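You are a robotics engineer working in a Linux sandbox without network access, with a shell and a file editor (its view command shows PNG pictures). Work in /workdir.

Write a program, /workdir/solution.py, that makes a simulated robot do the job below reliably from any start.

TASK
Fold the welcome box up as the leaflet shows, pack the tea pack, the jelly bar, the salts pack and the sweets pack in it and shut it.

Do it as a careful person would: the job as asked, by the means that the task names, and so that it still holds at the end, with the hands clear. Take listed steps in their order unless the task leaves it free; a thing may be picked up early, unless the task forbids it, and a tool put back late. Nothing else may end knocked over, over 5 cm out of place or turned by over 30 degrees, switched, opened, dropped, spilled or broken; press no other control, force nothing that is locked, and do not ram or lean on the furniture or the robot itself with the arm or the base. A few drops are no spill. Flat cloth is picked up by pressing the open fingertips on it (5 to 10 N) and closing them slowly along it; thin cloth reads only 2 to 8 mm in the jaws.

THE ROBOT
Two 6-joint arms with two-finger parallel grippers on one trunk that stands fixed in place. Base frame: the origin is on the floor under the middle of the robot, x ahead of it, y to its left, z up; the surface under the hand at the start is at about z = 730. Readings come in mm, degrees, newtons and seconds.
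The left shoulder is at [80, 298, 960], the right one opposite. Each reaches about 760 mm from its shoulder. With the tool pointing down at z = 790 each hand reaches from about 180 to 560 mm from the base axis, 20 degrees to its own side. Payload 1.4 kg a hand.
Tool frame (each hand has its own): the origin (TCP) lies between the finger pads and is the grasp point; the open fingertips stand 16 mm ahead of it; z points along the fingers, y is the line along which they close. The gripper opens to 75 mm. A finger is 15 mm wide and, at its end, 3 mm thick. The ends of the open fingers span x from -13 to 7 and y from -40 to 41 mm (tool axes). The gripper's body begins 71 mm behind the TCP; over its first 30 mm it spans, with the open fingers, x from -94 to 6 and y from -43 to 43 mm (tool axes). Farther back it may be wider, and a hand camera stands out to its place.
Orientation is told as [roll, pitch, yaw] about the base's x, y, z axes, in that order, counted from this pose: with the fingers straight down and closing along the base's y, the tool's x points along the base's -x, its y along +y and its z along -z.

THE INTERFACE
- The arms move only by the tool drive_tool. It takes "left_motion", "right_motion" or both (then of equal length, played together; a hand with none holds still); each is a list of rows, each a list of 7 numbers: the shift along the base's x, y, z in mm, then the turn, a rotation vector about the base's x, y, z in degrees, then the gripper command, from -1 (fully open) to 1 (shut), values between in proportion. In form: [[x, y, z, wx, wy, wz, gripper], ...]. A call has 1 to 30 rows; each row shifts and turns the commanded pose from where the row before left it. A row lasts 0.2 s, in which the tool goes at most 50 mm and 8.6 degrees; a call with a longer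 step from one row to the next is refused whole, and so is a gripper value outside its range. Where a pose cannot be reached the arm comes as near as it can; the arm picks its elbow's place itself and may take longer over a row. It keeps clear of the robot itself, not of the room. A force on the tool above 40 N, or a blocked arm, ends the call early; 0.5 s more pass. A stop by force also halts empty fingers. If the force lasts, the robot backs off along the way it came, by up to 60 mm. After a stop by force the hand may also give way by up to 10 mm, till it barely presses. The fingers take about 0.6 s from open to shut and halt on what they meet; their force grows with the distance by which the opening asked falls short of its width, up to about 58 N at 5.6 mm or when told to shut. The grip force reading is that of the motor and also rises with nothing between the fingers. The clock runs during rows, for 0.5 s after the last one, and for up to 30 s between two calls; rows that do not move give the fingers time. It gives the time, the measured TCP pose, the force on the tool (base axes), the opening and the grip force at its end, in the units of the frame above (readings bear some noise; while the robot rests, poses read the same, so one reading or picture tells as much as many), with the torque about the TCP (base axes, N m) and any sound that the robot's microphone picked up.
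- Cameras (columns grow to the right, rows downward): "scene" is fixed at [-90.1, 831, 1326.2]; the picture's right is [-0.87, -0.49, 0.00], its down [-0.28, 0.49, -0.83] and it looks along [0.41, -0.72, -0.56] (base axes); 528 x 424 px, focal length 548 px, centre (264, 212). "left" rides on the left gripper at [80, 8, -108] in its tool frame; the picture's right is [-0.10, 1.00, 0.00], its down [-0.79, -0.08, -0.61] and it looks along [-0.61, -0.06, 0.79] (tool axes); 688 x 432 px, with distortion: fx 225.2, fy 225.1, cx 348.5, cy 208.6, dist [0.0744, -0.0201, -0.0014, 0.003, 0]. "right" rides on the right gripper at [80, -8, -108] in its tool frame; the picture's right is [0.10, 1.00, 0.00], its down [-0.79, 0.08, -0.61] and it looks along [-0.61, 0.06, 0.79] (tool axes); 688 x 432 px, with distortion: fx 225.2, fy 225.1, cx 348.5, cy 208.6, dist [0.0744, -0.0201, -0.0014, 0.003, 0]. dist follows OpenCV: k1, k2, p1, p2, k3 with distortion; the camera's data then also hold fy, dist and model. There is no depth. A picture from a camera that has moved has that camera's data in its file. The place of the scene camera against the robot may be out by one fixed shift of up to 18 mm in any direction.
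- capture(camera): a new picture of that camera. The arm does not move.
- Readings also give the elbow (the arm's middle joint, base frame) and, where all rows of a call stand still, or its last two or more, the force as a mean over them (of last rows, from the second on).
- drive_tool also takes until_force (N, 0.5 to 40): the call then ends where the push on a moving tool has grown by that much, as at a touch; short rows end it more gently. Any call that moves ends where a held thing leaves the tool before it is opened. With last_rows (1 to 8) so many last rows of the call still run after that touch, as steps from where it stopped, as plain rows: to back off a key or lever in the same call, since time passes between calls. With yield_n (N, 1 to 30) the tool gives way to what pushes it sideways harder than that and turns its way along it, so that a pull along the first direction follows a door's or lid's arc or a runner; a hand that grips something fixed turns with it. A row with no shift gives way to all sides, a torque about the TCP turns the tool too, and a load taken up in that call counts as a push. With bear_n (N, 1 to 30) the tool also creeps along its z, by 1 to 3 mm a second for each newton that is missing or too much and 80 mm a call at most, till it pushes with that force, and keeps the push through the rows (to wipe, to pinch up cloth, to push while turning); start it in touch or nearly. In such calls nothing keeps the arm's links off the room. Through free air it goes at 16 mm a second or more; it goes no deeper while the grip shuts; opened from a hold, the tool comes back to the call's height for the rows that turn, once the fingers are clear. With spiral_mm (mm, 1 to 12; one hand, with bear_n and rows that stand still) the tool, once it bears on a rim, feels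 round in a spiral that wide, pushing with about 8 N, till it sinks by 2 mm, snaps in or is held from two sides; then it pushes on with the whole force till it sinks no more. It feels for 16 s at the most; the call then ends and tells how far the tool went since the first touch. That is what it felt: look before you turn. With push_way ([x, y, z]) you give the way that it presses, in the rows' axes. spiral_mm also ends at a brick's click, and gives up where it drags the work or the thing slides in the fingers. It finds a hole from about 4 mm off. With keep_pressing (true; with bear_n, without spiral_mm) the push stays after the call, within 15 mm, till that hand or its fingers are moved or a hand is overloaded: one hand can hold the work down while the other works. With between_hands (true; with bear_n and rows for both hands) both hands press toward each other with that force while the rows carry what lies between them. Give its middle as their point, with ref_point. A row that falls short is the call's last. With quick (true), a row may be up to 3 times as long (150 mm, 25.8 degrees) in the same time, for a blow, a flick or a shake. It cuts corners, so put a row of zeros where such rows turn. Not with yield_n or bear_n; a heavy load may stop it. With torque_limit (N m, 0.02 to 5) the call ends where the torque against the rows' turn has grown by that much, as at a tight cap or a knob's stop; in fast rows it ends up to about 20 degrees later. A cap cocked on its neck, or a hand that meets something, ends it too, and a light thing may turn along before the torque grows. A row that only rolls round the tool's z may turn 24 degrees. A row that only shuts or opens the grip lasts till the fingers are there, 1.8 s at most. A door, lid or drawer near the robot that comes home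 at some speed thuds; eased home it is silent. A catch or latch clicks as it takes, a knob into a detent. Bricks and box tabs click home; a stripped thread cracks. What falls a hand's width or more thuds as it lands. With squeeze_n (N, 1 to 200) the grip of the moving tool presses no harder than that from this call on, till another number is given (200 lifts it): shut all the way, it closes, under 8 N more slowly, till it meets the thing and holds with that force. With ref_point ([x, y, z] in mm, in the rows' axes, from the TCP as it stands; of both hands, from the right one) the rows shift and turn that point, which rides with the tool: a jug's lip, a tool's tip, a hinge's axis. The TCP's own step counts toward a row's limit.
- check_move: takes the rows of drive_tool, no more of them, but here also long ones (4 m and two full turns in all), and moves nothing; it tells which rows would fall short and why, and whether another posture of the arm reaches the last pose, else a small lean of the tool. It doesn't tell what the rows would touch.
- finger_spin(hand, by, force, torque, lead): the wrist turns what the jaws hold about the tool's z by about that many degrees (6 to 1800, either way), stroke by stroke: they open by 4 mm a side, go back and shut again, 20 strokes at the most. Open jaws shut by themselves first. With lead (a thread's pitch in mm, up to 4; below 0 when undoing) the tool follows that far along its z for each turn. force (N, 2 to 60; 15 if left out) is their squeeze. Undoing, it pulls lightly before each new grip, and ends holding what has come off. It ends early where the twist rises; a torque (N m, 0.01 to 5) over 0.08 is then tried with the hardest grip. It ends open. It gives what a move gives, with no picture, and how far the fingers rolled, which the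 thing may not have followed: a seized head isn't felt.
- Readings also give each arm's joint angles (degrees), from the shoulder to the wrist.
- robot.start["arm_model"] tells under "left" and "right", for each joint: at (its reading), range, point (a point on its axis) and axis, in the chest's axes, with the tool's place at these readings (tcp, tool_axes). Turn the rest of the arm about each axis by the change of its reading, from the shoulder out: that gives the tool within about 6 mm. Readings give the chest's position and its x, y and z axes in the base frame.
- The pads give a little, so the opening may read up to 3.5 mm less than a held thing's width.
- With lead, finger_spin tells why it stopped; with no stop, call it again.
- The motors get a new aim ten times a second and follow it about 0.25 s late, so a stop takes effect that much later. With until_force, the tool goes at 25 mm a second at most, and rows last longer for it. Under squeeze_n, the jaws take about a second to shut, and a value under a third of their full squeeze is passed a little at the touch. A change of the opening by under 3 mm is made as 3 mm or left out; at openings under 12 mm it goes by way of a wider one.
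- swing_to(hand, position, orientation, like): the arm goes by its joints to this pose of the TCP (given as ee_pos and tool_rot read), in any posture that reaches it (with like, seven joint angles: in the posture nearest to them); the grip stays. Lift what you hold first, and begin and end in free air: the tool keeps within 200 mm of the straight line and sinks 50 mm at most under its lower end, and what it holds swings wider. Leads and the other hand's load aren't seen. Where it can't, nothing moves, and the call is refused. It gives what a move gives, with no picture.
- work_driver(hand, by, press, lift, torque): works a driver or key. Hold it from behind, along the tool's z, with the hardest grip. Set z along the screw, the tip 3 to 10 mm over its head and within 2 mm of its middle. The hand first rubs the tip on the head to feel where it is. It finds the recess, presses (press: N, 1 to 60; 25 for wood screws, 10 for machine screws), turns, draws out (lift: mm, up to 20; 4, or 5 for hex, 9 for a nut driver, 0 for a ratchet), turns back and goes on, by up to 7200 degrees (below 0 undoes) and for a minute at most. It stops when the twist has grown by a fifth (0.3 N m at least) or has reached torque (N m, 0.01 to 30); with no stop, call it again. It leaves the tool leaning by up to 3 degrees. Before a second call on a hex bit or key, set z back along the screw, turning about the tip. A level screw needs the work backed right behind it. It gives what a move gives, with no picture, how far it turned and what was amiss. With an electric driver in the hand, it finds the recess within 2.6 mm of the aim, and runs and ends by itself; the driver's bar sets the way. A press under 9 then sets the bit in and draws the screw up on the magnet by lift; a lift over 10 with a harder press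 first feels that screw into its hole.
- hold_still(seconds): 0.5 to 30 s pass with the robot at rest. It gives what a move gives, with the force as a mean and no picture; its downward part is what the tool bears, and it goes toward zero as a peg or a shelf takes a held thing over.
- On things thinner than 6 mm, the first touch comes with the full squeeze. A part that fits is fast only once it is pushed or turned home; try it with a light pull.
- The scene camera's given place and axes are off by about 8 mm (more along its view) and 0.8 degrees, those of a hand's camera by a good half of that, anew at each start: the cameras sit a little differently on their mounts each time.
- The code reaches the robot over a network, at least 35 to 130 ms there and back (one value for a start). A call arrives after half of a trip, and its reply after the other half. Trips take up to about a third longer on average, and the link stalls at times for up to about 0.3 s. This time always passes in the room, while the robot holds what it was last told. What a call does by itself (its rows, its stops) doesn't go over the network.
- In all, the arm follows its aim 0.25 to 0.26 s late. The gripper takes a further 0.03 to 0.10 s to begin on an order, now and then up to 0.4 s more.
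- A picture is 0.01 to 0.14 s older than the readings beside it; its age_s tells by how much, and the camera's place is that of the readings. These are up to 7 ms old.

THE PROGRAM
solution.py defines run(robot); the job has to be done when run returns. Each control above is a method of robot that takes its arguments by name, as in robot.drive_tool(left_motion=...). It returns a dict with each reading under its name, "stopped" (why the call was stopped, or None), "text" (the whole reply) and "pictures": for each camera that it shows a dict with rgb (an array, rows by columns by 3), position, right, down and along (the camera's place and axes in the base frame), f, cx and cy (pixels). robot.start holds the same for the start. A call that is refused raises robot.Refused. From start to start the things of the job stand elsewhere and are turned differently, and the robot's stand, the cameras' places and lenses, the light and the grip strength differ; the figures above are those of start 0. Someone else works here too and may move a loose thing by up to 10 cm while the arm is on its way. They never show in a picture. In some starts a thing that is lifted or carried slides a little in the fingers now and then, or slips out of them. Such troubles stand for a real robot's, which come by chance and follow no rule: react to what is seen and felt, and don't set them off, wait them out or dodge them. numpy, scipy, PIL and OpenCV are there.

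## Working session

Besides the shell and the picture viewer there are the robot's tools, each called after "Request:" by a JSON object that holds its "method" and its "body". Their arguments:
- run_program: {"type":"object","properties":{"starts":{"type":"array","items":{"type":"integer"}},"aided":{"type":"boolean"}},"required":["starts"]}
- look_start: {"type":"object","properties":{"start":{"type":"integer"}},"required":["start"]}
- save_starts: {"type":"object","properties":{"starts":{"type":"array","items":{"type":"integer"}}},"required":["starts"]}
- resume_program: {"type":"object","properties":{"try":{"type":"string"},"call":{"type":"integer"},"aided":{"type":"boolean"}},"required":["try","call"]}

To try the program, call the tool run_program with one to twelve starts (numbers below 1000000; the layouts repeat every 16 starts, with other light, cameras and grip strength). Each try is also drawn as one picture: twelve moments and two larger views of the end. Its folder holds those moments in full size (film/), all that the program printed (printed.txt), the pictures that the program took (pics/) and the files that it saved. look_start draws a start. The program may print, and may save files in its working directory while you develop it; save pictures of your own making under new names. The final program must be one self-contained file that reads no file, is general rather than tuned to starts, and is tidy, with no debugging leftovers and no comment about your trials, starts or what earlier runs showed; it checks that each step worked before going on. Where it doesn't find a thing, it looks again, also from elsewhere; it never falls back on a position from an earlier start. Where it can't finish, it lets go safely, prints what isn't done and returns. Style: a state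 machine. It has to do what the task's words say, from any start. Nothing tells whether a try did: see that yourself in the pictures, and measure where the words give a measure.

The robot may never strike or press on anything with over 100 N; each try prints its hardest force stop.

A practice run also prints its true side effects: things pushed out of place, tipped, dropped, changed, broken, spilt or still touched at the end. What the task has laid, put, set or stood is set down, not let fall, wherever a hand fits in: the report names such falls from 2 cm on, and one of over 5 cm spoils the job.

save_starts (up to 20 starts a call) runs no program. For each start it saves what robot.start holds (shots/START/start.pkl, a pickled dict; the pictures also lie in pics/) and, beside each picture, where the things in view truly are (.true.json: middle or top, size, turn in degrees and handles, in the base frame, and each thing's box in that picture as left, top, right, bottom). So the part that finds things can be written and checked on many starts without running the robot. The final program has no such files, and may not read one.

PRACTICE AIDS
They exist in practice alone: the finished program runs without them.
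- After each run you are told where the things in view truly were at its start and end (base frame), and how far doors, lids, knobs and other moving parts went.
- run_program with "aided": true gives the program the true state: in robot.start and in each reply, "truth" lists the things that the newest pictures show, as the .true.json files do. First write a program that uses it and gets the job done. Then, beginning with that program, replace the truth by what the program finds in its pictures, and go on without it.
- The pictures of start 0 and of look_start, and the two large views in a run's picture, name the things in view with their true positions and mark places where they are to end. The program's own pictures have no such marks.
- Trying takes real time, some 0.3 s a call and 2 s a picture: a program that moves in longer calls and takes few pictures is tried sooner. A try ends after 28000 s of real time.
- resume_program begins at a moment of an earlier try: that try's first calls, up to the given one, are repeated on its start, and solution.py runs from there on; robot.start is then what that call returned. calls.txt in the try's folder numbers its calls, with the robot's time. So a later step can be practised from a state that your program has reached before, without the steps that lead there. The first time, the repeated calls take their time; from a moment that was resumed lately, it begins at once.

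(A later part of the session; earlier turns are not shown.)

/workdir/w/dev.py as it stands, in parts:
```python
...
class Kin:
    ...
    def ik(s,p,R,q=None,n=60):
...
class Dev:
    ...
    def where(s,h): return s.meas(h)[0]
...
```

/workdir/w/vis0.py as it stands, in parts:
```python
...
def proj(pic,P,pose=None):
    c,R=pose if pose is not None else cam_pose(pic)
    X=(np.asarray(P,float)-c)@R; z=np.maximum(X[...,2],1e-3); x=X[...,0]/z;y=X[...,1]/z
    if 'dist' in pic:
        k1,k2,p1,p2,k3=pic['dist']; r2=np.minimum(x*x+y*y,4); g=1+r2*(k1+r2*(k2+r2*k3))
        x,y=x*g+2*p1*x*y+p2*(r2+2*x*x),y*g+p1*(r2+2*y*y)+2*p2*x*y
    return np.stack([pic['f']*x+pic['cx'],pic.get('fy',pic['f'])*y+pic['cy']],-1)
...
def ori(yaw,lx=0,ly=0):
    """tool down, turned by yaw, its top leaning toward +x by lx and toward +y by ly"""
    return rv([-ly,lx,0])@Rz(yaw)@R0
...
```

View /workdir/start0/pics/000_scene.png

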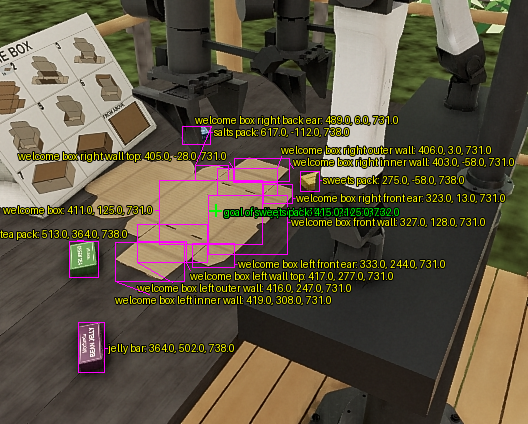

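View /workdir/w/leaf.png

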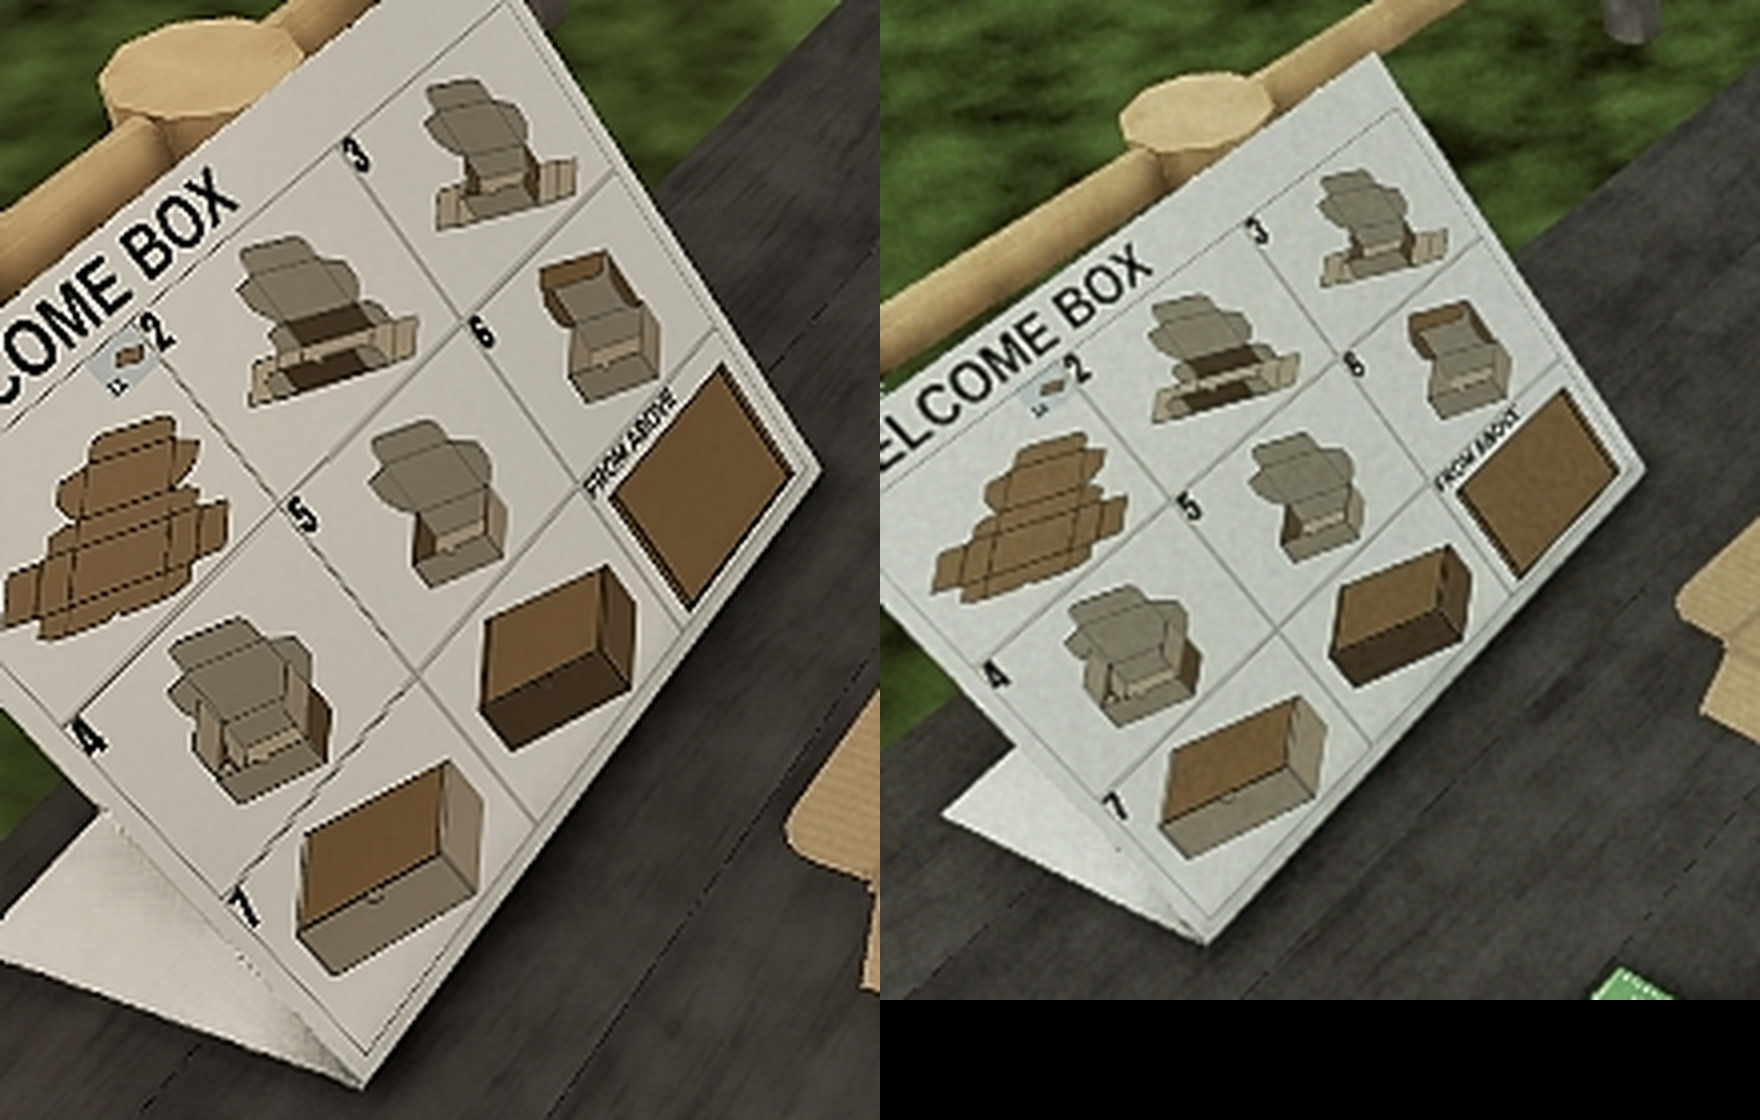

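View /workdir/start0/pics/000_right.png

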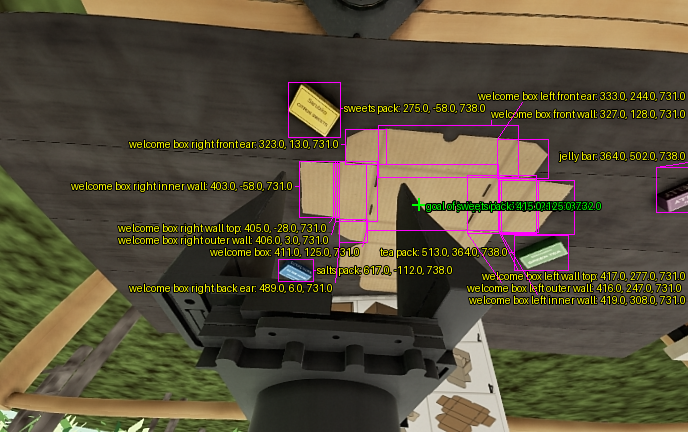

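```bash
cd /workdir; ls runs/011_start8 runs/011_start8/*/ | head -60; cat runs/011_start8/out.txt | cut -c1-220; cat w/sheet.py; cat w/summ.py; python3 w/summ.py
```

```text
runs/011_start8:
calls.txt
film
film.png
log.pkl
out.txt
pics
printed.txt
solution.py

runs/011_start8/film/:
00_0s.png
01_5s.png
02_5s.png
03_15s.png
04_21s.png
05_21s.png
06_26s.png
07_26s.png
08_31s.png
09_36s.png
10_36s.png
11_41s.png

runs/011_start8/pics/:
000_left.json
000_left.png
000_right.json
000_right.png
000_scene.json
000_scene.png
002_right.json
002_right.png
003_left.json
003_left.png
005_right.json
005_right.png
012_right.json
012_right.png
019_right.json
019_right.png
021_right.json
021_right.png
024_right.json
024_right.png
026_left.json
026_left.png
037_left.json
037_left.png
047_left.json
047_left.png
1 t=3.0 l [ -1.6 224.4 131.8] err [-1.5  2.2  1.6] F [-0.5 -0.2 -0.2] w 75.1 0.1 oFz 0.0   B[455, 49, 731]-90/0 
1 t=3.0 r [-84.  -36.8 132.6] err [-0.  -1.9  2.6] F [-0.8 -1.7  0. ] w 75.1 0.0 oFz -0.2   B[455, 49, 731]-90/0 
   look right [ 1.9  2.  -6.1] [-4.  -2.9  6.7] 201 0.27
   look left [-8.1 -3.8  7.8] [ 1.1 -0.1  1.6] 308 0.33
4 t=4.4 r [-83.6 -33.6  54. ] err [0.4 1.3 4. ] F [0.6 0.4 0.7] w 75.1 0.1 oFz 0.0   B[455, 49, 731]-90/0 
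   look right [ 3.9 -1.7 -2.7] [-4.1 -2.6  7.5] 125 0.12
6 t=5.5 r [-84.1 -33.8  18.5] err [-0.1  1.   3.5] F [-0.5  0.2  1. ] w 75.1 0.0 oFz 0.0   B[455, 49, 731]-90/0 
7 t=7.2 r [-82.2 -34.5   4.7] err [0. 0. 0.] F [1.2 1.  0. ] w 75.1 0.0 oFz -0.4 stopped in row 6 (right hand): the force on the tool changed  B[455, 49, 731]-90/0 
8 t=8.0 r [-82.4 -33.6  -0.1] err [-0.3  1.  23.2] F [-2.7 -2.   8.9] w 74.9 0.2 oFz 0.6   B[456, 50, 731]-90/0 
9 t=15.0 r [-80.  -33.3  -0.3] err [ 1.9  1.4 23. ] F [-1.4 -0.4  9.1] w 66.8 4.5 oFz 0.2   B[456, 50, 731]-90/0 
11 t=16.0 r [-80.1 -33.5   1.4] err [ 4.5  1.6 23. ] F [-1.5 -1.1  8.1] w 66.6 4.4 oFz 0.0   B[456, 50, 731]-90/0 FW=2
12 t=17.0 r [-79.8 -33.5   3.7] err [ 4.7  1.6 23.6] F [-2.3  0.2  8.8] w 66.4 3.6 oFz 0.1   B[456, 50, 731]-90/0 FW=6
13 t=19.6 r [-73.9 -31.    4.5] err [10.   3.9 22.2] F [-0.4 -0.9  7.3] w 34.4 0.1 oFz 0.1   B[452, 51, 731]-90/0 
14 t=20.6 r [-66.2 -32.1   6. ] err [ 2.2  2.8 24.9] F [-0.7  1.1  7.8] w 18.5 0.0 oFz 0.1   B[450, 52, 731]-90/0 
15 t=21.7 r [-51.3 -24.9   4.4] err [ 6.5  9.2 24.7] F [-5.2 -5.2 15.4] w 0.0 0.2 oFz -0.6  ['right hand out of reach, approached as far as the arm can: row 2 (row 2: joint 4 at its end (1 is at the shoulder); short by 6
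17 t=23.0 r [-59.8 -19.8  17.2] err [-1.6 14.1  9.4] F [-2.2 -0.6  4.7] w 74.5 0.1 oFz -0.4   B[475, 63, 731]-91/0 
19 t=23.8 r [-66.3 -29.4  19.7] err [ -7.7   5.  -38.2] F [ 0.2  1.1 -0.7] w 74.9 0.0 oFz -0.1  ['right hand out of reach, approached as far as the arm can: row 1 (row 1: joint 4 at its end (1 is at the shoulder); short 
20 t=25.5 l [ -0.5 222.1  42.1] err [-0.5  0.   1.9] F [-1.9 -0.3  1. ] w 75.1 0.0 oFz 0.8   B[475, 62, 731]-91/0 
20 t=25.5 r [-10.6 -34.   20.1] err [-12.   -3.  -39.8] F [-0.8 -0.7  0.8] w 50.8 0.0 oFz 1.0   B[475, 62, 731]-91/0 
   look right [ 0.4  0.8 -5.4] [-5.  -3.   6.1] 195 0.17
   look left [-5.1 -2.1  6. ] [ 0.8 -0.2  0.9] 185 0.26
23 t=26.7 l [  0.8 221.5  17.9] err [0.7 1.5 2.9] F [0.2 0.  0.2] w 75.1 0.0 oFz 5.2   B[476, 62, 731]-91/0 
23 t=26.7 r [ -7.7 -29.    2.3] err [ -9.2   1.8 -12.6] F [-3.7 -1.8  5.2] w 0.0 40.1 oFz 0.2   B[476, 62, 731]-91/0 
24 t=27.7 r [ -9.1 -29.    5. ] err [0. 0. 0.] F [ 0.8  1.3 -0.6] w 0.0 40.1 oFz 0.1 stopped in row 2 (right hand): the force on the tool changed  B[476, 62, 731]-91/0 
25 t=29.4 r [ -8.2 -28.4   1.5] err [ 0.9  0.5 -3.5] F [-4.1 -2.5 10.7] w 0.0 39.8 oFz 0.7   B[476, 62, 731]-91/0 
26 t=31.0 l [  2.3 222.4   6.5] err [0. 0. 0.] F [-0.1 -0.3  0. ] w 75.1 0.1 oFz 14.6 stopped in row 5 (left hand): the force on the tool changed   B[476, 62, 731]-91/0 
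27 t=31.8 l [  3.1 222.2   5. ] err [ 0.7 -0.2  1.5] F [-2.3 -0.2  0.7] w 75.1 0.0 oFz 17.1   B[476, 62, 731]-91/0 
28 t=32.6 l [  2.5 213.4   4.6] err [0.1 0.9 1. ] F [-1.2  0.4  2.6] w 75.1 0.0 oFz 14.9   B[476, 62, 731]-91/0 
29 t=33.3 l [  2.  206.7   4.8] err [-0.4  4.1  1. ] F [-0.9  1.4  0.4] w 75.1 0.0 oFz 14.7   B[476, 62, 731]-91/0 
30 t=34.1 l [  1.9 205.8   4.6] err [-0.1 12.8  0. ] F [-0.5  2.3  0.4] w 75.1 0.0 oFz 15.3   B[476, 62, 731]-91/0 
31 t=34.9 l [  1.8 204.7   4.4] err [-0.  21.1 -1.3] F [-0.6  4.2  0.6] w 75.1 0.3 oFz 15.2   B[476, 62, 731]-91/0 
33 t=35.7 l [  2.  204.7   6.2] err [ 0.1 23.  -4.7] F [0.5 4.6 0.5] w 75.1 0.2 oFz 14.0   B[476, 62, 731]-91/0 LOW=1
34 t=36.5 l [  1.7 204.5   8.5] err [-0.1 24.7 -7.7] F [ 2.1  4.4 -1.2] w 75.1 0.2 oFz 15.4   B[476, 62, 731]-91/0 LOW=1
35 t=37.3 l [  1.8 203.9  15.6] err [ 0.  26.  -5.8] F [0.  5.3 0.1] w 75.1 0.5 oFz 15.1   B[476, 62, 731]-90/0 LIW=3 LWT=3 LOW=2
36 t=38.0 l [  1.6 202.6  19.6] err [-0.2 26.7 -6.9] F [0.1 5.7 0.4] w 75.1 0.0 oFz 15.2   B[476, 62, 731]-90/0 LIW=7 LWT=7
37 t=38.8 l [  2.1 200.3  27.2] err [ 0.3 26.4 -4.3] F [1.1 5.5 0. ] w 75.1 0.3 oFz 14.5   B[476, 62, 731]-90/0 LIW=11 LWT=11
38 t=39.6 l [  2.  197.8  32.6] err [ 0.2 25.8 -3.9] F [0.2 4.5 0.7] w 75.1 0.4 oFz 15.0   B[476, 62, 731]-90/0 LIW=14 LWT=14
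39 t=40.4 l [  2.1 195.1  38.2] err [ 0.3 25.2 -3.3] F [0.7 3.5 0.3] w 75.1 0.1 oFz 14.1   B[476, 62, 731]-90/0 LIW=19 LWT=16
40 t=41.1 l [ -0.9 169.9  41.4] err [-3.3  3.2 -2.8] F [-0.7  0.2  0.2] w 75.1 0.0 oFz 15.3   B[476, 62, 731]-90/0 LIW=4
import sys,glob,os
from PIL import Image,ImageDraw
# sheet.py run [cols] [scale] [filter...]: contact sheet of the pictures the program took
run=sorted(glob.glob(f'/workdir/runs/{sys.argv[1]}*'))[-1]; cols=int(sys.argv[2]); sc=float(sys.argv[3])
fs=sorted(glob.glob(run+'/pics/*.png'),key=lambda f:(int(os.path.basename(f).split('_')[0]),f))
sel=sys.argv[4:]
if sel and ':' in sel[0]:
    a,b=sel[0].split(':'); fs=fs[int(a) if a else None:int(b) if b else None]; sel=sel[1:]
if sel: fs=[f for f in fs if any(k in os.path.basename(f) for k in sel)]
W,H=int(688*sc),int(432*sc); m=Image.new('RGB',(W*cols,H*((len(fs)+cols-1)//cols)))
for i,f in enumerate(fs):
    im=Image.open(f).convert('RGB'); im=im.resize((int(im.width*sc),int(im.height*sc)),Image.LANCZOS); ImageDraw.Draw(im).text((3,3),os.path.basename(f)[:-4],fill=(255,255,0)); m.paste(im,((i%cols)*W,(i//cols)*H))
m.save('/workdir/w/t.png'); print(len(fs))
import json,pickle,glob
for s in range(16):
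    T={}
    for c in ['scene','left','right']:
        for t in json.load(open(f'shots/{s}/pics/000_{c}.true.json'))['things']: T[t['name']]=t
    d=pickle.load(open(f'shots/{s}/start.pkl','rb'))
    print('==',s, d['left_ee_pos'],d['right_ee_pos'],d['chest position'],d['pictures']['scene']['position'],d['pictures']['scene']['rgb'].shape,d['pictures']['left']['rgb'].shape)
    for n,t in T.items():
        if 'size' in t: print('  ',n,t.get('centre',t.get('top')),t['size'],t['yaw'])
    print('   ',[n.replace('welcome box ','') for n in T if 'size' not in T[n]])
== 0 [281.0, 278.3, 985.6] [272.0, -11.7, 940.6] [0.0, -0.1, 959.9] [ -90.1  831.  1326.2] (424, 528, 3) (432, 688, 3)
   welcome box [411.0, 125.0, 731.0] [186.0, 112.0, 2.0] -92.0
   tea pack [513.0, 364.0, 738.0] [68.0, 42.0, 17.0] 137.0
   welcome box inside [415.0, 125.0, 732.0] [147.0, 86.0] -92.0
   jelly bar [364.0, 502.0, 738.0] [72.0, 30.0, 17.0] -44.0
   salts pack [617.0, -112.0, 738.0] [62.0, 40.0, 17.0] -129.0
   sweets pack [275.0, -58.0, 738.0] [56.0, 36.0, 17.0] 57.0
    ['right front ear', 'right wall top', 'right outer wall', 'right inner wall', 'front wall', 'left front ear', 'left wall top', 'left outer wall', 'left inner wall', 'right back ear']
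== 1 [285.2, 170.4, 981.3] [262.9, -73.9, 979.9] [0.2, -0.2, 959.9] [ 350.3 -548.9 1459.2] (424, 528, 3) (432, 688, 3)
   welcome box [313.0, 71.0, 731.0] [186.0, 112.0, 2.0] -112.0
   tea pack [283.0, 348.0, 738.0] [68.0, 42.0, 17.0] 120.0
   welcome box inside [317.0, 70.0, 732.0] [147.0, 86.0] -112.0
   jelly bar [399.0, 442.0, 738.0] [72.0, 30.0, 17.0] -157.0
   salts pack [315.0, -234.0, 738.0] [62.0, 40.0, 17.0] -178.0
   sweets pack [516.0, -223.0, 738.0] [56.0, 36.0, 17.0] 165.0
    ['right wall top', 'right inner wall', 'right outer wall', 'left front ear', 'right back ear', 'left outer wall', 'front wall', 'right front ear', 'left wall top', 'left inner wall']
== 2 [308.0, 245.5, 1016.6] [388.3, -421.3, 941.3] [-0.1, 0.1, 959.9] [ 136.3 -435.3 1655.4] (424, 528, 3) (432, 688, 3)
   welcome box [398.0, 131.0, 731.0] [186.0, 112.0, 2.0] -99.0
   tea pack [239.0, 445.0, 738.0] [68.0, 42.0, 17.0] 133.0
   welcome box inside [402.0, 131.0, 732.0] [147.0, 86.0] -99.0
   jelly bar [400.0, 489.0, 738.0] [72.0, 30.0, 17.0] 78.0
   salts pack [558.0, -172.0, 738.0] [62.0, 40.0, 17.0] 18.0
   sweets pack [467.0, -122.0, 738.0] [56.0, 36.0, 17.0] -171.0
    ['left front ear', 'front wall', 'left outer wall', 'left wall top', 'left inner wall', 'left back ear', 'back wall', 'right front ear', 'right outer wall', 'right wall top']
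== 3 [327.0, 302.8, 1010.4] [270.8, -30.4, 983.0] [-0.0, 0.0, 960.1] [  -14.  -1295.4  1730.9] (424, 528, 3) (432, 688, 3)
   welcome box [357.0, 155.0, 731.0] [186.0, 112.0, 2.0] -121.0
   tea pack [338.0, 512.0, 738.0] [68.0, 42.0, 17.0] 96.0
   welcome box inside [360.0, 153.0, 732.0] [147.0, 86.0] -121.0
   jelly bar [486.0, 358.0, 740.0] [72.0, 30.0, 17.0] -106.0
   salts pack [529.0, -125.0, 738.0] [62.0, 40.0, 17.0] -167.0
   sweets pack [302.0, -233.0, 738.0] [56.0, 36.0, 17.0] 163.0
    ['right inner wall', 'right wall top', 'right outer wall', 'right back ear', 'left front ear', 'right front ear', 'left outer wall', 'left wall top', 'front wall', 'left inner wall']
== 4 [318.8, 99.1, 940.5] [303.2, -137.8, 996.4] [-0.3, 0.0, 959.9] [  93.7  571.6 1526.2] (424, 528, 3) (432, 688, 3)
   welcome box [350.0, -69.0, 731.0] [186.0, 112.0, 2.0] -94.0
   tea pack [452.0, 247.0, 738.0] [68.0, 42.0, 17.0] 178.0
   welcome box inside [354.0, -69.0, 732.0] [147.0, 86.0] -94.0
   jelly bar [391.0, 353.0, 738.0] [72.0, 30.0, 17.0] 121.0
   salts pack [450.0, -242.0, 740.0] [62.0, 40.0, 17.0] 82.0
   sweets pack [369.0, -354.0, 738.0] [56.0, 36.0, 17.0] -112.0
    ['left wall top', 'left inner wall', 'left outer wall', 'left front ear', 'left back ear', 'front wall', 'right front ear', 'right outer wall', 'right wall top', 'right inner wall']
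== 5 [318.7, 276.0, 978.7] [268.2, -48.7, 941.6] [-0.0, 0.2, 960.0] [ 133.1  721.4 1457.6] (424, 528, 3) (432, 688, 3)
   welcome box [357.0, 130.0, 731.0] [186.0, 112.0, 2.0] -112.0
   tea pack [432.0, 424.0, 738.0] [68.0, 42.0, 17.0] 29.0
   welcome box inside [361.0, 128.0, 732.0] [147.0, 86.0] -112.0
   jelly bar [218.0, 331.0, 738.0] [72.0, 30.0, 17.0] -163.0
   salts pack [207.0, -199.0, 738.0] [62.0, 40.0, 17.0] 61.0
   sweets pack [580.0, -103.0, 738.0] [56.0, 36.0, 17.0] 108.0
    ['right inner wall', 'right wall top', 'right outer wall', 'right front ear', 'right back ear', 'left front ear', 'left outer wall', 'left wall top', 'left inner wall', 'front wall']
== 6 [286.1, 270.5, 941.2] [272.8, -13.4, 940.2] [0.0, 0.0, 960.1] [  93.8  824.1 1320.4] (424, 528, 3) (432, 688, 3)
   welcome box [378.0, 159.0, 731.0] [186.0, 112.0, 2.0] -92.0
   tea pack [400.0, 441.0, 738.0] [68.0, 42.0, 17.0] -56.0
   welcome box inside [382.0, 159.0, 732.0] [147.0, 86.0] -92.0
   jelly bar [593.0, 319.0, 738.0] [72.0, 30.0, 17.0] -72.0
   salts pack [278.0, -123.0, 738.0] [62.0, 40.0, 17.0] 2.0
   sweets pack [462.0, -115.0, 738.0] [56.0, 36.0, 17.0] -167.0
    ['left front ear', 'right front ear', 'right inner wall', 'right wall top', 'left outer wall', 'right outer wall', 'left wall top', 'front wall', 'left inner wall', 'left back ear']
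== 7 [355.1, 172.7, 942.0] [318.6, -92.3, 941.6] [0.2, -0.1, 960.0] [ 134.9 1088.8 1494.8] (424, 528, 3) (432, 688, 3)
   welcome box [502.0, 32.0, 731.0] [186.0, 112.0, 2.0] 141.0
   tea pack [462.0, 402.0, 738.0] [68.0, 42.0, 17.0] 25.0
   welcome box inside [500.0, 29.0, 732.0] [147.0, 86.0] 141.0
   jelly bar [400.0, 323.0, 738.0] [72.0, 30.0, 17.0] -5.0
   salts pack [472.0, -335.0, 738.0] [62.0, 40.0, 17.0] 140.0
   sweets pack [268.0, -239.0, 738.0] [56.0, 36.0, 17.0] 69.0
    ['right inner wall', 'right lid wing', 'right wall top', 'tuck flap', 'lid', 'right outer wall', 'right front ear', 'right back ear', 'back wall', 'left lid wing']
== 8 [344.5, 193.0, 974.5] [327.0, -63.3, 940.7] [-0.0, -0.2, 960.2] [ 402.1  648.1 1559.4] (424, 528, 3) (432, 688, 3)
   welcome box [455.0, 49.0, 731.0] [186.0, 112.0, 2.0] -90.0
   tea pack [584.0, 331.0, 738.0] [68.0, 42.0, 17.0] -26.0
   welcome box inside [459.0, 49.0, 732.0] [147.0, 86.0] -90.0
   jelly bar [452.0, 388.0, 738.0] [72.0, 30.0, 17.0] 179.0
   salts pack [392.0, -210.0, 738.0] [62.0, 40.0, 17.0] -132.0
   sweets pack [604.0, -169.0, 738.0] [56.0, 36.0, 17.0] -18.0
    ['right front ear', 'front wall', 'right outer wall', 'right wall top', 'left front ear', 'right inner wall', 'left wall top', 'left outer wall', 'left inner wall', 'right back ear']
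== 9 [347.3, 499.3, 944.9] [246.4, -482.4, 1004.3] [0.0, 0.1, 960.1] [ 298.2  591.6 1655.1] (424, 528, 3) (432, 688, 3)
   welcome box [414.0, -52.0, 731.0] [186.0, 112.0, 2.0] -158.0
   tea pack [493.0, 212.0, 738.0] [68.0, 42.0, 17.0] -30.0
   welcome box inside [416.0, -56.0, 732.0] [147.0, 86.0] -158.0
   jelly bar [542.0, 336.0, 738.0] [72.0, 30.0, 17.0] -168.0
   salts pack [564.0, -346.0, 738.0] [62.0, 40.0, 17.0] -145.0
   sweets pack [313.0, -341.0, 738.0] [56.0, 36.0, 17.0] -123.0
    ['right lid wing', 'right back ear', 'tuck flap', 'right inner wall', 'lid']
== 10 [316.2, 234.4, 1002.9] [268.7, -48.9, 983.2] [-0.0, 0.0, 960.0] [ 338.3 -663.2 1439.9] (424, 528, 3) (432, 688, 3)
   welcome box [368.0, 86.0, 731.0] [186.0, 112.0, 2.0] -69.0
   tea pack [548.0, 254.0, 740.0] [68.0, 42.0, 17.0] 82.0
   welcome box inside [372.0, 87.0, 732.0] [147.0, 86.0] -69.0
   jelly bar [429.0, 415.0, 738.0] [72.0, 30.0, 17.0] -15.0
   salts pack [515.0, -172.0, 738.0] [62.0, 40.0, 17.0] -79.0
   sweets pack [362.0, -226.0, 738.0] [56.0, 36.0, 17.0] 6.0
    ['right front ear', 'left wall top', 'left inner wall', 'left outer wall', 'front wall', 'left back ear', 'left front ear', 'right outer wall', 'right wall top', 'right inner wall']
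== 11 [304.6, 136.9, 1016.0] [319.1, -94.4, 941.3] [0.0, 0.1, 960.1] [  89.3  -43.9 1771.7] (424, 528, 3) (432, 688, 3)
   welcome box [307.0, 12.0, 731.0] [186.0, 112.0, 2.0] -52.0
   tea pack [408.0, 315.0, 738.0] [68.0, 42.0, 17.0] 85.0
   welcome box inside [310.0, 15.0, 732.0] [147.0, 86.0] -52.0
   jelly bar [214.0, 287.0, 738.0] [72.0, 30.0, 17.0] 91.0
   salts pack [598.0, -240.0, 738.0] [62.0, 40.0, 17.0] -79.0
   sweets pack [209.0, -246.0, 738.0] [56.0, 36.0, 17.0] -14.0
    ['right front ear', 'right outer wall', 'right wall top', 'front wall', 'right inner wall', 'right back ear', 'back wall', 'left back ear', 'left front ear', 'left outer wall']
== 12 [328.9, 219.0, 965.1] [376.5, -453.9, 939.1] [0.1, 0.2, 960.0] [ 195.4 -558.1 1592.2] (424, 528, 3) (432, 688, 3)
   welcome box [392.0, 101.0, 731.0] [186.0, 112.0, 2.0] -127.0
   tea pack [502.0, 504.0, 738.0] [68.0, 42.0, 17.0] 171.0
   welcome box inside [395.0, 99.0, 732.0] [147.0, 86.0] -127.0
   jelly bar [500.0, 404.0, 738.0] [72.0, 30.0, 17.0] -170.0
   salts pack [632.0, -216.0, 738.0] [62.0, 40.0, 17.0] 1.0
   sweets pack [429.0, -171.0, 738.0] [56.0, 36.0, 17.0] 3.0
    ['left front ear', 'front wall', 'left outer wall', 'left wall top', 'left inner wall', 'right front ear', 'left back ear', 'back wall', 'right outer wall', 'right wall top']
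== 13 [314.5, 109.2, 982.4] [362.4, -155.5, 941.6] [-0.0, -0.1, 959.8] [ 277.9  608.  1449.7] (424, 528, 3) (432, 688, 3)
   welcome box [361.0, -5.0, 731.0] [186.0, 112.0, 2.0] -91.0
   tea pack [442.0, 287.0, 738.0] [68.0, 42.0, 17.0] -10.0
   welcome box inside [365.0, -6.0, 732.0] [147.0, 86.0] -91.0
   jelly bar [342.0, 247.0, 738.0] [72.0, 30.0, 17.0] -78.0
   salts pack [350.0, -344.0, 738.0] [62.0, 40.0, 17.0] 119.0
   sweets pack [513.0, -325.0, 738.0] [56.0, 36.0, 17.0] 50.0
    ['right wall top', 'right outer wall', 'right inner wall', 'right back ear', 'right front ear', 'left front ear', 'left outer wall', 'left wall top', 'left inner wall', 'back wall']
== 14 [264.2, 462.9, 981.5] [370.8, -137.3, 940.6] [0.1, -0.0, 960.2] [ 192.8  253.  1774.8] (424, 528, 3) (432, 688, 3)
   welcome box [319.0, 37.0, 731.0] [186.0, 112.0, 2.0] -73.0
   tea pack [449.0, 267.0, 738.0] [68.0, 42.0, 17.0] -142.0
   welcome box inside [323.0, 38.0, 732.0] [147.0, 86.0] -73.0
   jelly bar [510.0, 150.0, 740.0] [72.0, 30.0, 17.0] 49.0
   salts pack [436.0, -255.0, 738.0] [62.0, 40.0, 17.0] -5.0
   sweets pack [268.0, -297.0, 738.0] [56.0, 36.0, 17.0] -119.0
    ['right inner wall', 'right wall top', 'right outer wall', 'right front ear', 'right back ear', 'right lid wing', 'front wall', 'back wall', 'lid', 'left inner wall']
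== 15 [215.8, 511.0, 989.0] [324.1, -75.4, 941.0] [0.1, -0.1, 959.9] [-176.4 -278.1 1859.3] (424, 528, 3) (432, 688, 3)
   welcome box [327.0, 84.0, 731.0] [186.0, 112.0, 2.0] -125.0
   tea pack [600.0, 433.0, 738.0] [68.0, 42.0, 17.0] 2.0
   welcome box inside [331.0, 81.0, 732.0] [147.0, 86.0] -125.0
   jelly bar [504.0, 325.0, 738.0] [72.0, 30.0, 17.0] -139.0
   salts pack [520.0, -114.0, 740.0] [62.0, 40.0, 17.0] 156.0
   sweets pack [305.0, -142.0, 738.0] [56.0, 36.0, 17.0] -80.0
    ['right back ear', 'right outer wall', 'right wall top', 'right lid wing', 'right inner wall', 'back wall', 'lid', 'right front ear', 'front wall', 'tuck flap']
```

```bash
cd /workdir; python3 w/sheet.py 011 2 1.0 9:13; cat runs/011_start8/printed.txt | head -30; cat runs/011_start8/calls.txt | head -8 | cut -c1-200
```

```text
4
1 3.0 s drive_tool
2 3.0 s capture
3 3.2 s capture
4 4.4 s drive_tool
5 4.5 s capture
6 5.5 s drive_tool
7 7.2 s drive_tool
8 8.0 s drive_tool
```

View /workdir/w/t.png

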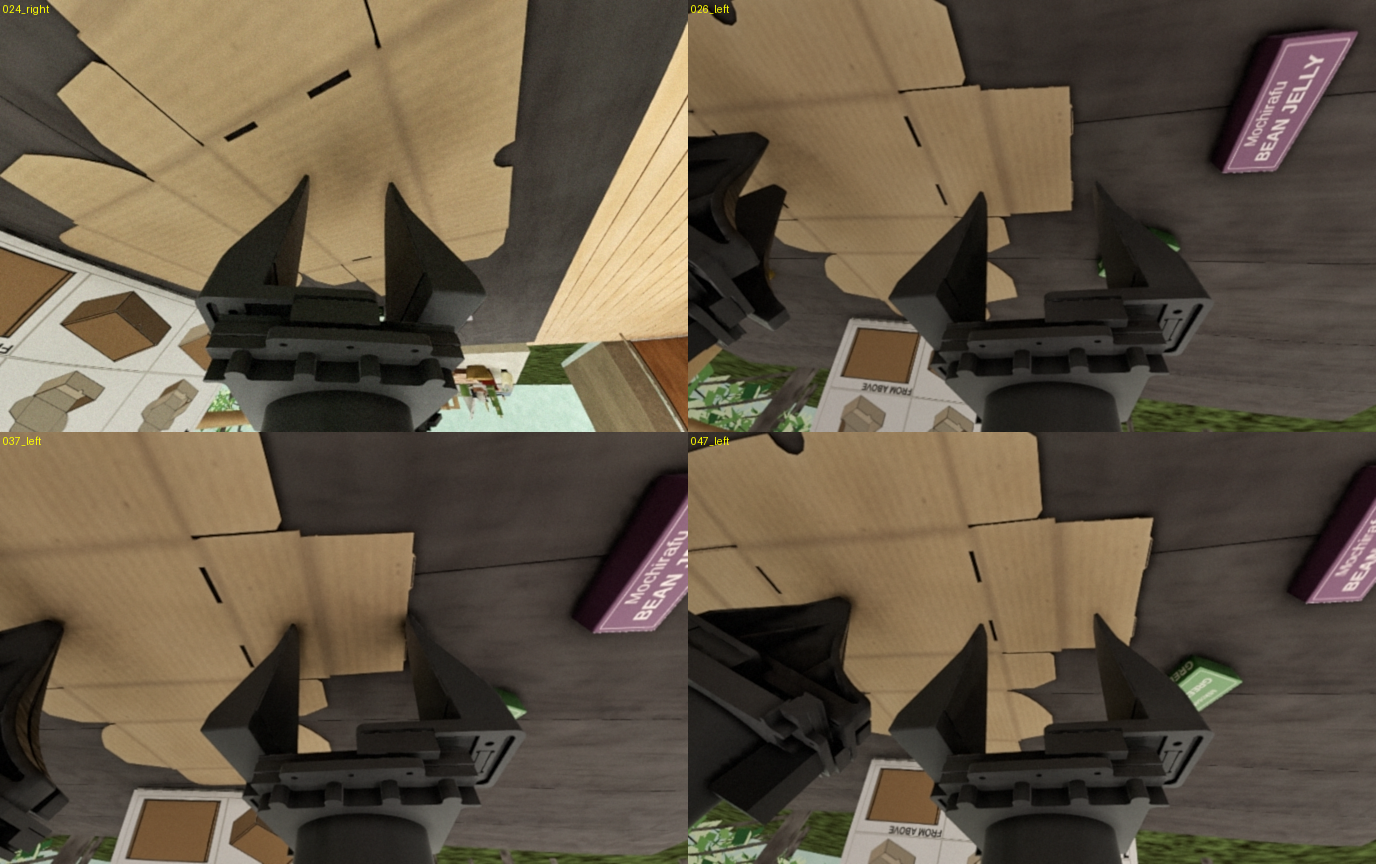

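View /workdir/runs/011_start8/film.png

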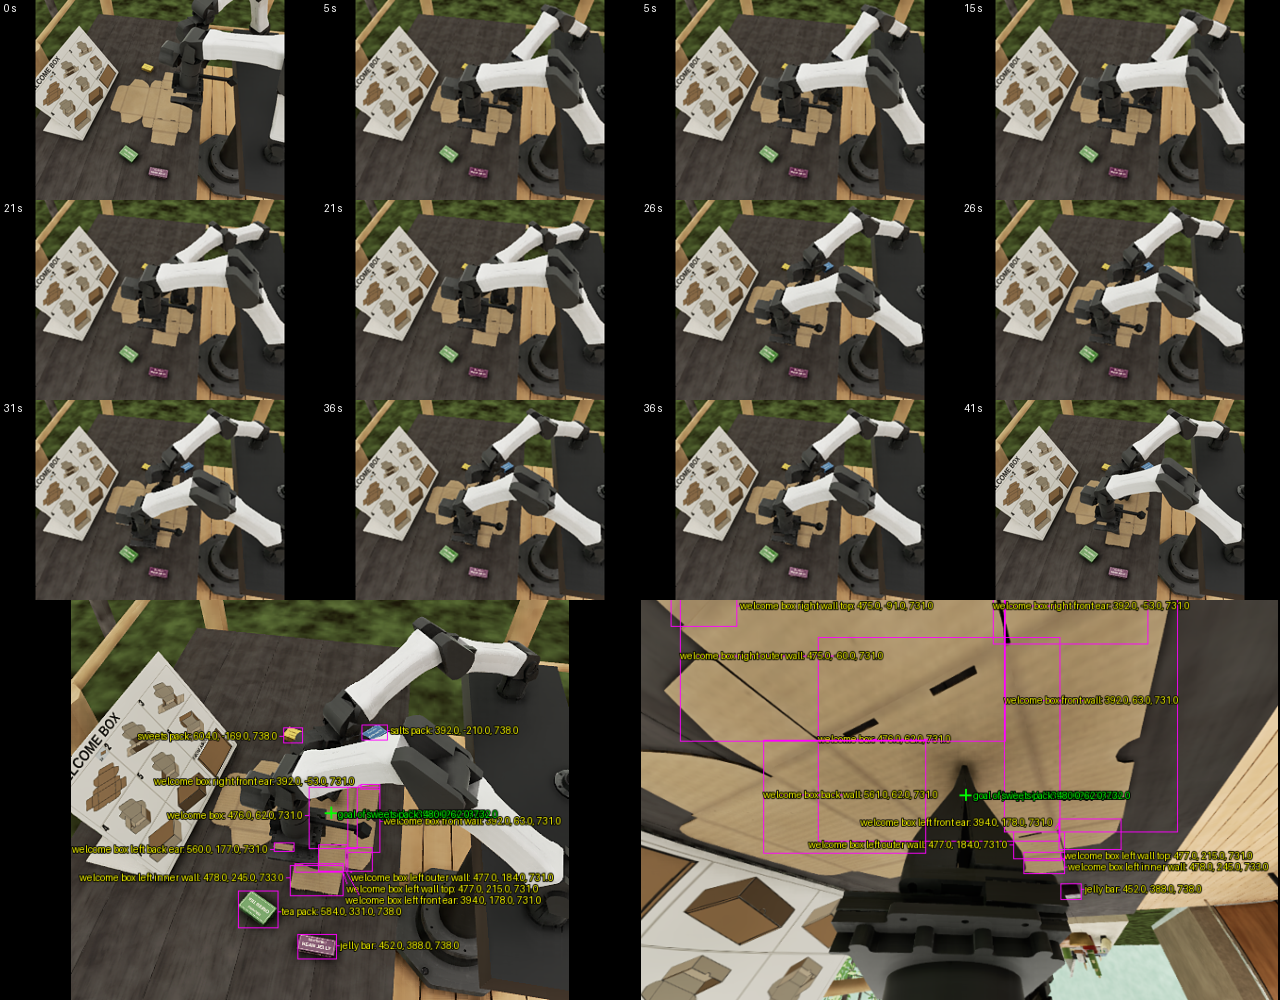

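```bash
cd /workdir; cat > w/t3.py <<'E'
import sys; sys.path.insert(0,'/workdir/w')
from vis0 import *
d=pickle.load(open('shots/0/start.pkl','rb'))
print([k for k in d])
m=d['arm_model']['left']
for k,v in m.items(): print(k,v)
K=Kin(m)
def feas(p,R):
    best=None
    for q6 in(-60,0,60):
        a=np.degrees(np.arctan2(p[1]-298,p[0]-80))*K.ax[0][2]
        q,e,r=K.ik(p,R,[a,45,80,50,90,q6])
        if e<.5 and r<.3: return q
for x in (330,380,430):
  for name,yaw,lx,ly,P in [('F',0,-25,0,(0,90,25)),('F0',0,-25,0,(0,-20,0)),('N',-90,0,25,(0,30,0)),('front45',-90,-45,0,(-113,20,5)),('front60',-90,-60,0,(-113,20,5)),('side45',0,0,45,(0,210,5)),('side60',0,0,60,(0,210,5)),('side75',0,0,75,(0,210,5)),('wing0',0,0,5,(180,135,0)),('wing45',0,0,45,(180,135,5)),('wing60',0,0,60,(180,135,5)),('tuckgrip',-90,0,0,(56,0,170)),('tuckgripN',-90,0,25,(56,0,170)),('tuck60',-90,-60,0,(30,0,180)),('tuck90',-90,-90,0,(30,0,170)),('wingN',-90,0,30,(56,112,130)),('wingF',15,-30,-8,(30,78,130))]:
    R=ori(yaw,lx,ly); p=np.array([x,0,731])+P-R@[0,0,16]
    print(x,name,feas(p,R))
E
python3 w/t3.py
```

```text
['stopped', 'text', 'time_s', 'left_ee_pos', 'left_tool_rot', 'left_contact_force', 'left_wrist_torque', 'left_gripper_width', 'left_grasp_force', 'left_joint angles', 'left_elbow', 'right_ee_pos', 'right_tool_rot', 'right_contact_force', 'right_wrist_torque', 'right_gripper_width', 'right_grasp_force', 'right_joint angles', 'right_elbow', 'chest position', 'chest axes', 'pictures', 'arm_model']
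at [4.85, -1.36, 0.0, 104.68, 76.73, 90.34, 4.99]
range [[-148.0, 173.0], [-88.0, 118.0], [0.0, 0.0], [2.0, 175.0], [-88.0, 88.0], [2.0, 178.0], [-118.0, 118.0]]
point [[60.0, 300.0, -40.9], [79.9, 298.3, 0.0], [79.9, 298.3, 0.0], [73.7, 298.8, 263.9], [325.0, 277.5, 265.9], [364.3, 274.2, 191.8], [325.0, 277.7, 156.6]]
axis [[0.0, 0.0, -1.0], [0.0845, 0.9964, 0.0], [0.0, 0.0, 0.0], [0.0845, 0.9964, 0.0], [0.0845, 0.9964, 0.0], [0.9964, -0.0845, -0.0008], [0.0003, -0.0059, 1.0]]
slides [False, False, False, False, False, False, False]
tcp [280.9, 278.4, 25.6]
tool_axes [[-1.0, -0.0026, 0.0003], [-0.0026, 1.0, 0.0059], [-0.0003, 0.0059, -1.0]]
330 F [ 42.   23.6 129.7   7.5 106.4  39.2]
330 F0 [ 54.   40.9 106.3  17.5 110.   51.2]
330 N [ 40.8  34.8 118.3  10.   71.3 -46.4]
330 front45 [ 85.   41.4 122.9  10.8 134.8  -7. ]
330 front60 [ 90.2  49.5 120.   10.7 150.    0.3]
330 side45 [ -7.1  42.2 121.1  23.8  45.4  -9.9]
330 side60 [-12.2  52.6 113.6  33.9  32.2 -23.4]
330 side75 [-15.3  67.5  99.5  57.6  21.3 -46.6]
330 wing0 [16.8 70.8 46.8 61.  85.2 16.8]
330 wing45 [ 4.2 68.9 62.4 44.6 45.2  5.9]
330 wing60 [ 0.8 74.9 59.3 44.4 30.   1.6]
330 tuckgrip [ 46.5  50.4  46.8  82.8  90.  -43.5]
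330 tuckgripN [ 38.9  29.   82.7  51.9  70.8 -48.3]
330 tuck60 [ 67.6  22.6 114.9   9.1 143.2 -39.6]
330 tuck90 [ 71.1  46.7 129.2 -85.9 161.1 -90. ]
330 wingN [ 22.5  18.6 107.9  41.1  62.5 -64.4]
330 wingF [ 43.9  15.2 113.   34.5 116.2  54.8]
380 F [ 36.6  29.5 119.9  10.  104.6  33.9]
380 F0 [ 48.5  45.8  97.   20.1 108.5  45.7]
380 N [ 36.   40.9 106.3  17.5  70.  -51.2]
380 front45 [ 76.4  41.4 123.5   1.9 133.4 -18.8]
380 front60 [ 81.4  48.7 124.   -7.3 148.9 -16.9]
380 side45 [ -6.1  48.2 107.1  30.8  45.3  -8.6]
380 side60 [-10.6  57.7  99.7  40.2  31.6 -20.4]
380 side75 [-13.3  72.   85.   63.6  19.9 -42.4]
380 wing0 None
380 wing45 None
380 wing60 None
380 tuckgrip None
380 tuckgripN [ 35.   39.4  66.2  59.5  69.7 -52.4]
380 tuck60 [ 60.8  26.  111.2   2.7 139.1 -48.2]
380 tuck90 [ 64.   48.2 124.2 -82.4 154.  -90. ]
380 wingN [ 19.8  28.4  93.5  47.   61.9 -67.5]
380 wingF [ 38.7  22.2 103.6  34.5 114.5  49.3]
430 F [ 32.2  36.1 108.5  13.9 103.   29.7]
430 F0 [ 43.9  51.7  85.3  24.4 107.   41.1]
430 N [ 32.2  48.1  92.2  25.8  69.  -55.2]
430 front45 [ 68.4  42.7 121.7  -4.6 131.1 -29.2]
430 front60 [ 73.   49.6 124.6 -21.2 145.9 -31.5]
430 side45 [-5.4 55.4 91.  38.9 45.3 -7.6]
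430 side60 [ -9.3  64.5  83.3  47.9  31.3 -18.2]
430 side75 [-11.7  79.1  66.4  71.7  19.  -38.7]
430 wing0 None
430 wing45 None
430 wing60 None
430 tuckgrip None
430 tuckgripN [ 31.7  54.3  39.8  72.2  68.9 -55.8]
430 tuck60 [ 54.9  30.5 105.1  -0.5 135.1 -54.6]
430 tuck90 [ 57.7  50.4 117.6 -78.  147.7 -90. ]
430 wingN [ 17.6  39.2  76.1  54.8  61.5 -69.9]
430 wingF [ 34.4  30.1  92.1  36.4 113.   45. ]
```

```bash
cd /workdir; cat > w/t4.py <<'E'
import sys; sys.path.insert(0,'/workdir/w')
from vis0 import *
tiles=[]
for s in range(16):
    d=pickle.load(open(f'shots/{s}/start.pkl','rb'))
    st=2.6
    Y,X=np.meshgrid(np.arange(560,-480,-st),np.arange(850,100,-st)); P=np.stack([X,Y,0*X+730],-1)
    ims=[]
    for c in('scene','left','right'):
        pic=d['pictures'][c]; uv=proj(pic,P).astype(np.float32)
        im=cv2.remap(pic['rgb'],uv[...,0],uv[...,1],cv2.INTER_LINEAR)
        ims.append(im)
    im=np.max(ims[1:],0) if 0 else np.where((Y>d['left_ee_pos'][1]/2+d['right_ee_pos'][1]/2)[...,None],ims[1],ims[2])
    im=(255*(im/255.)**0.7).astype(np.uint8)
    for x in (200,300,400,500,600,700):
        r=int((850-x)/st); im[r,::6]=(255,255,0); cv2.putText(im,str(x),(0,r),0,0.35,(255,255,0))
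    im[::6,int(560/st)]=(255,255,0); cv2.putText(im,str(s),(370,20),0,0.6,(255,0,0),2)
    tiles.append(im)
cv2.imwrite('w/t.png',np.vstack([np.hstack(tiles[i:i+4]) for i in range(0,16,4)])[...,::-1])
E
python3 w/t4.py
```

```text
(no output)
```

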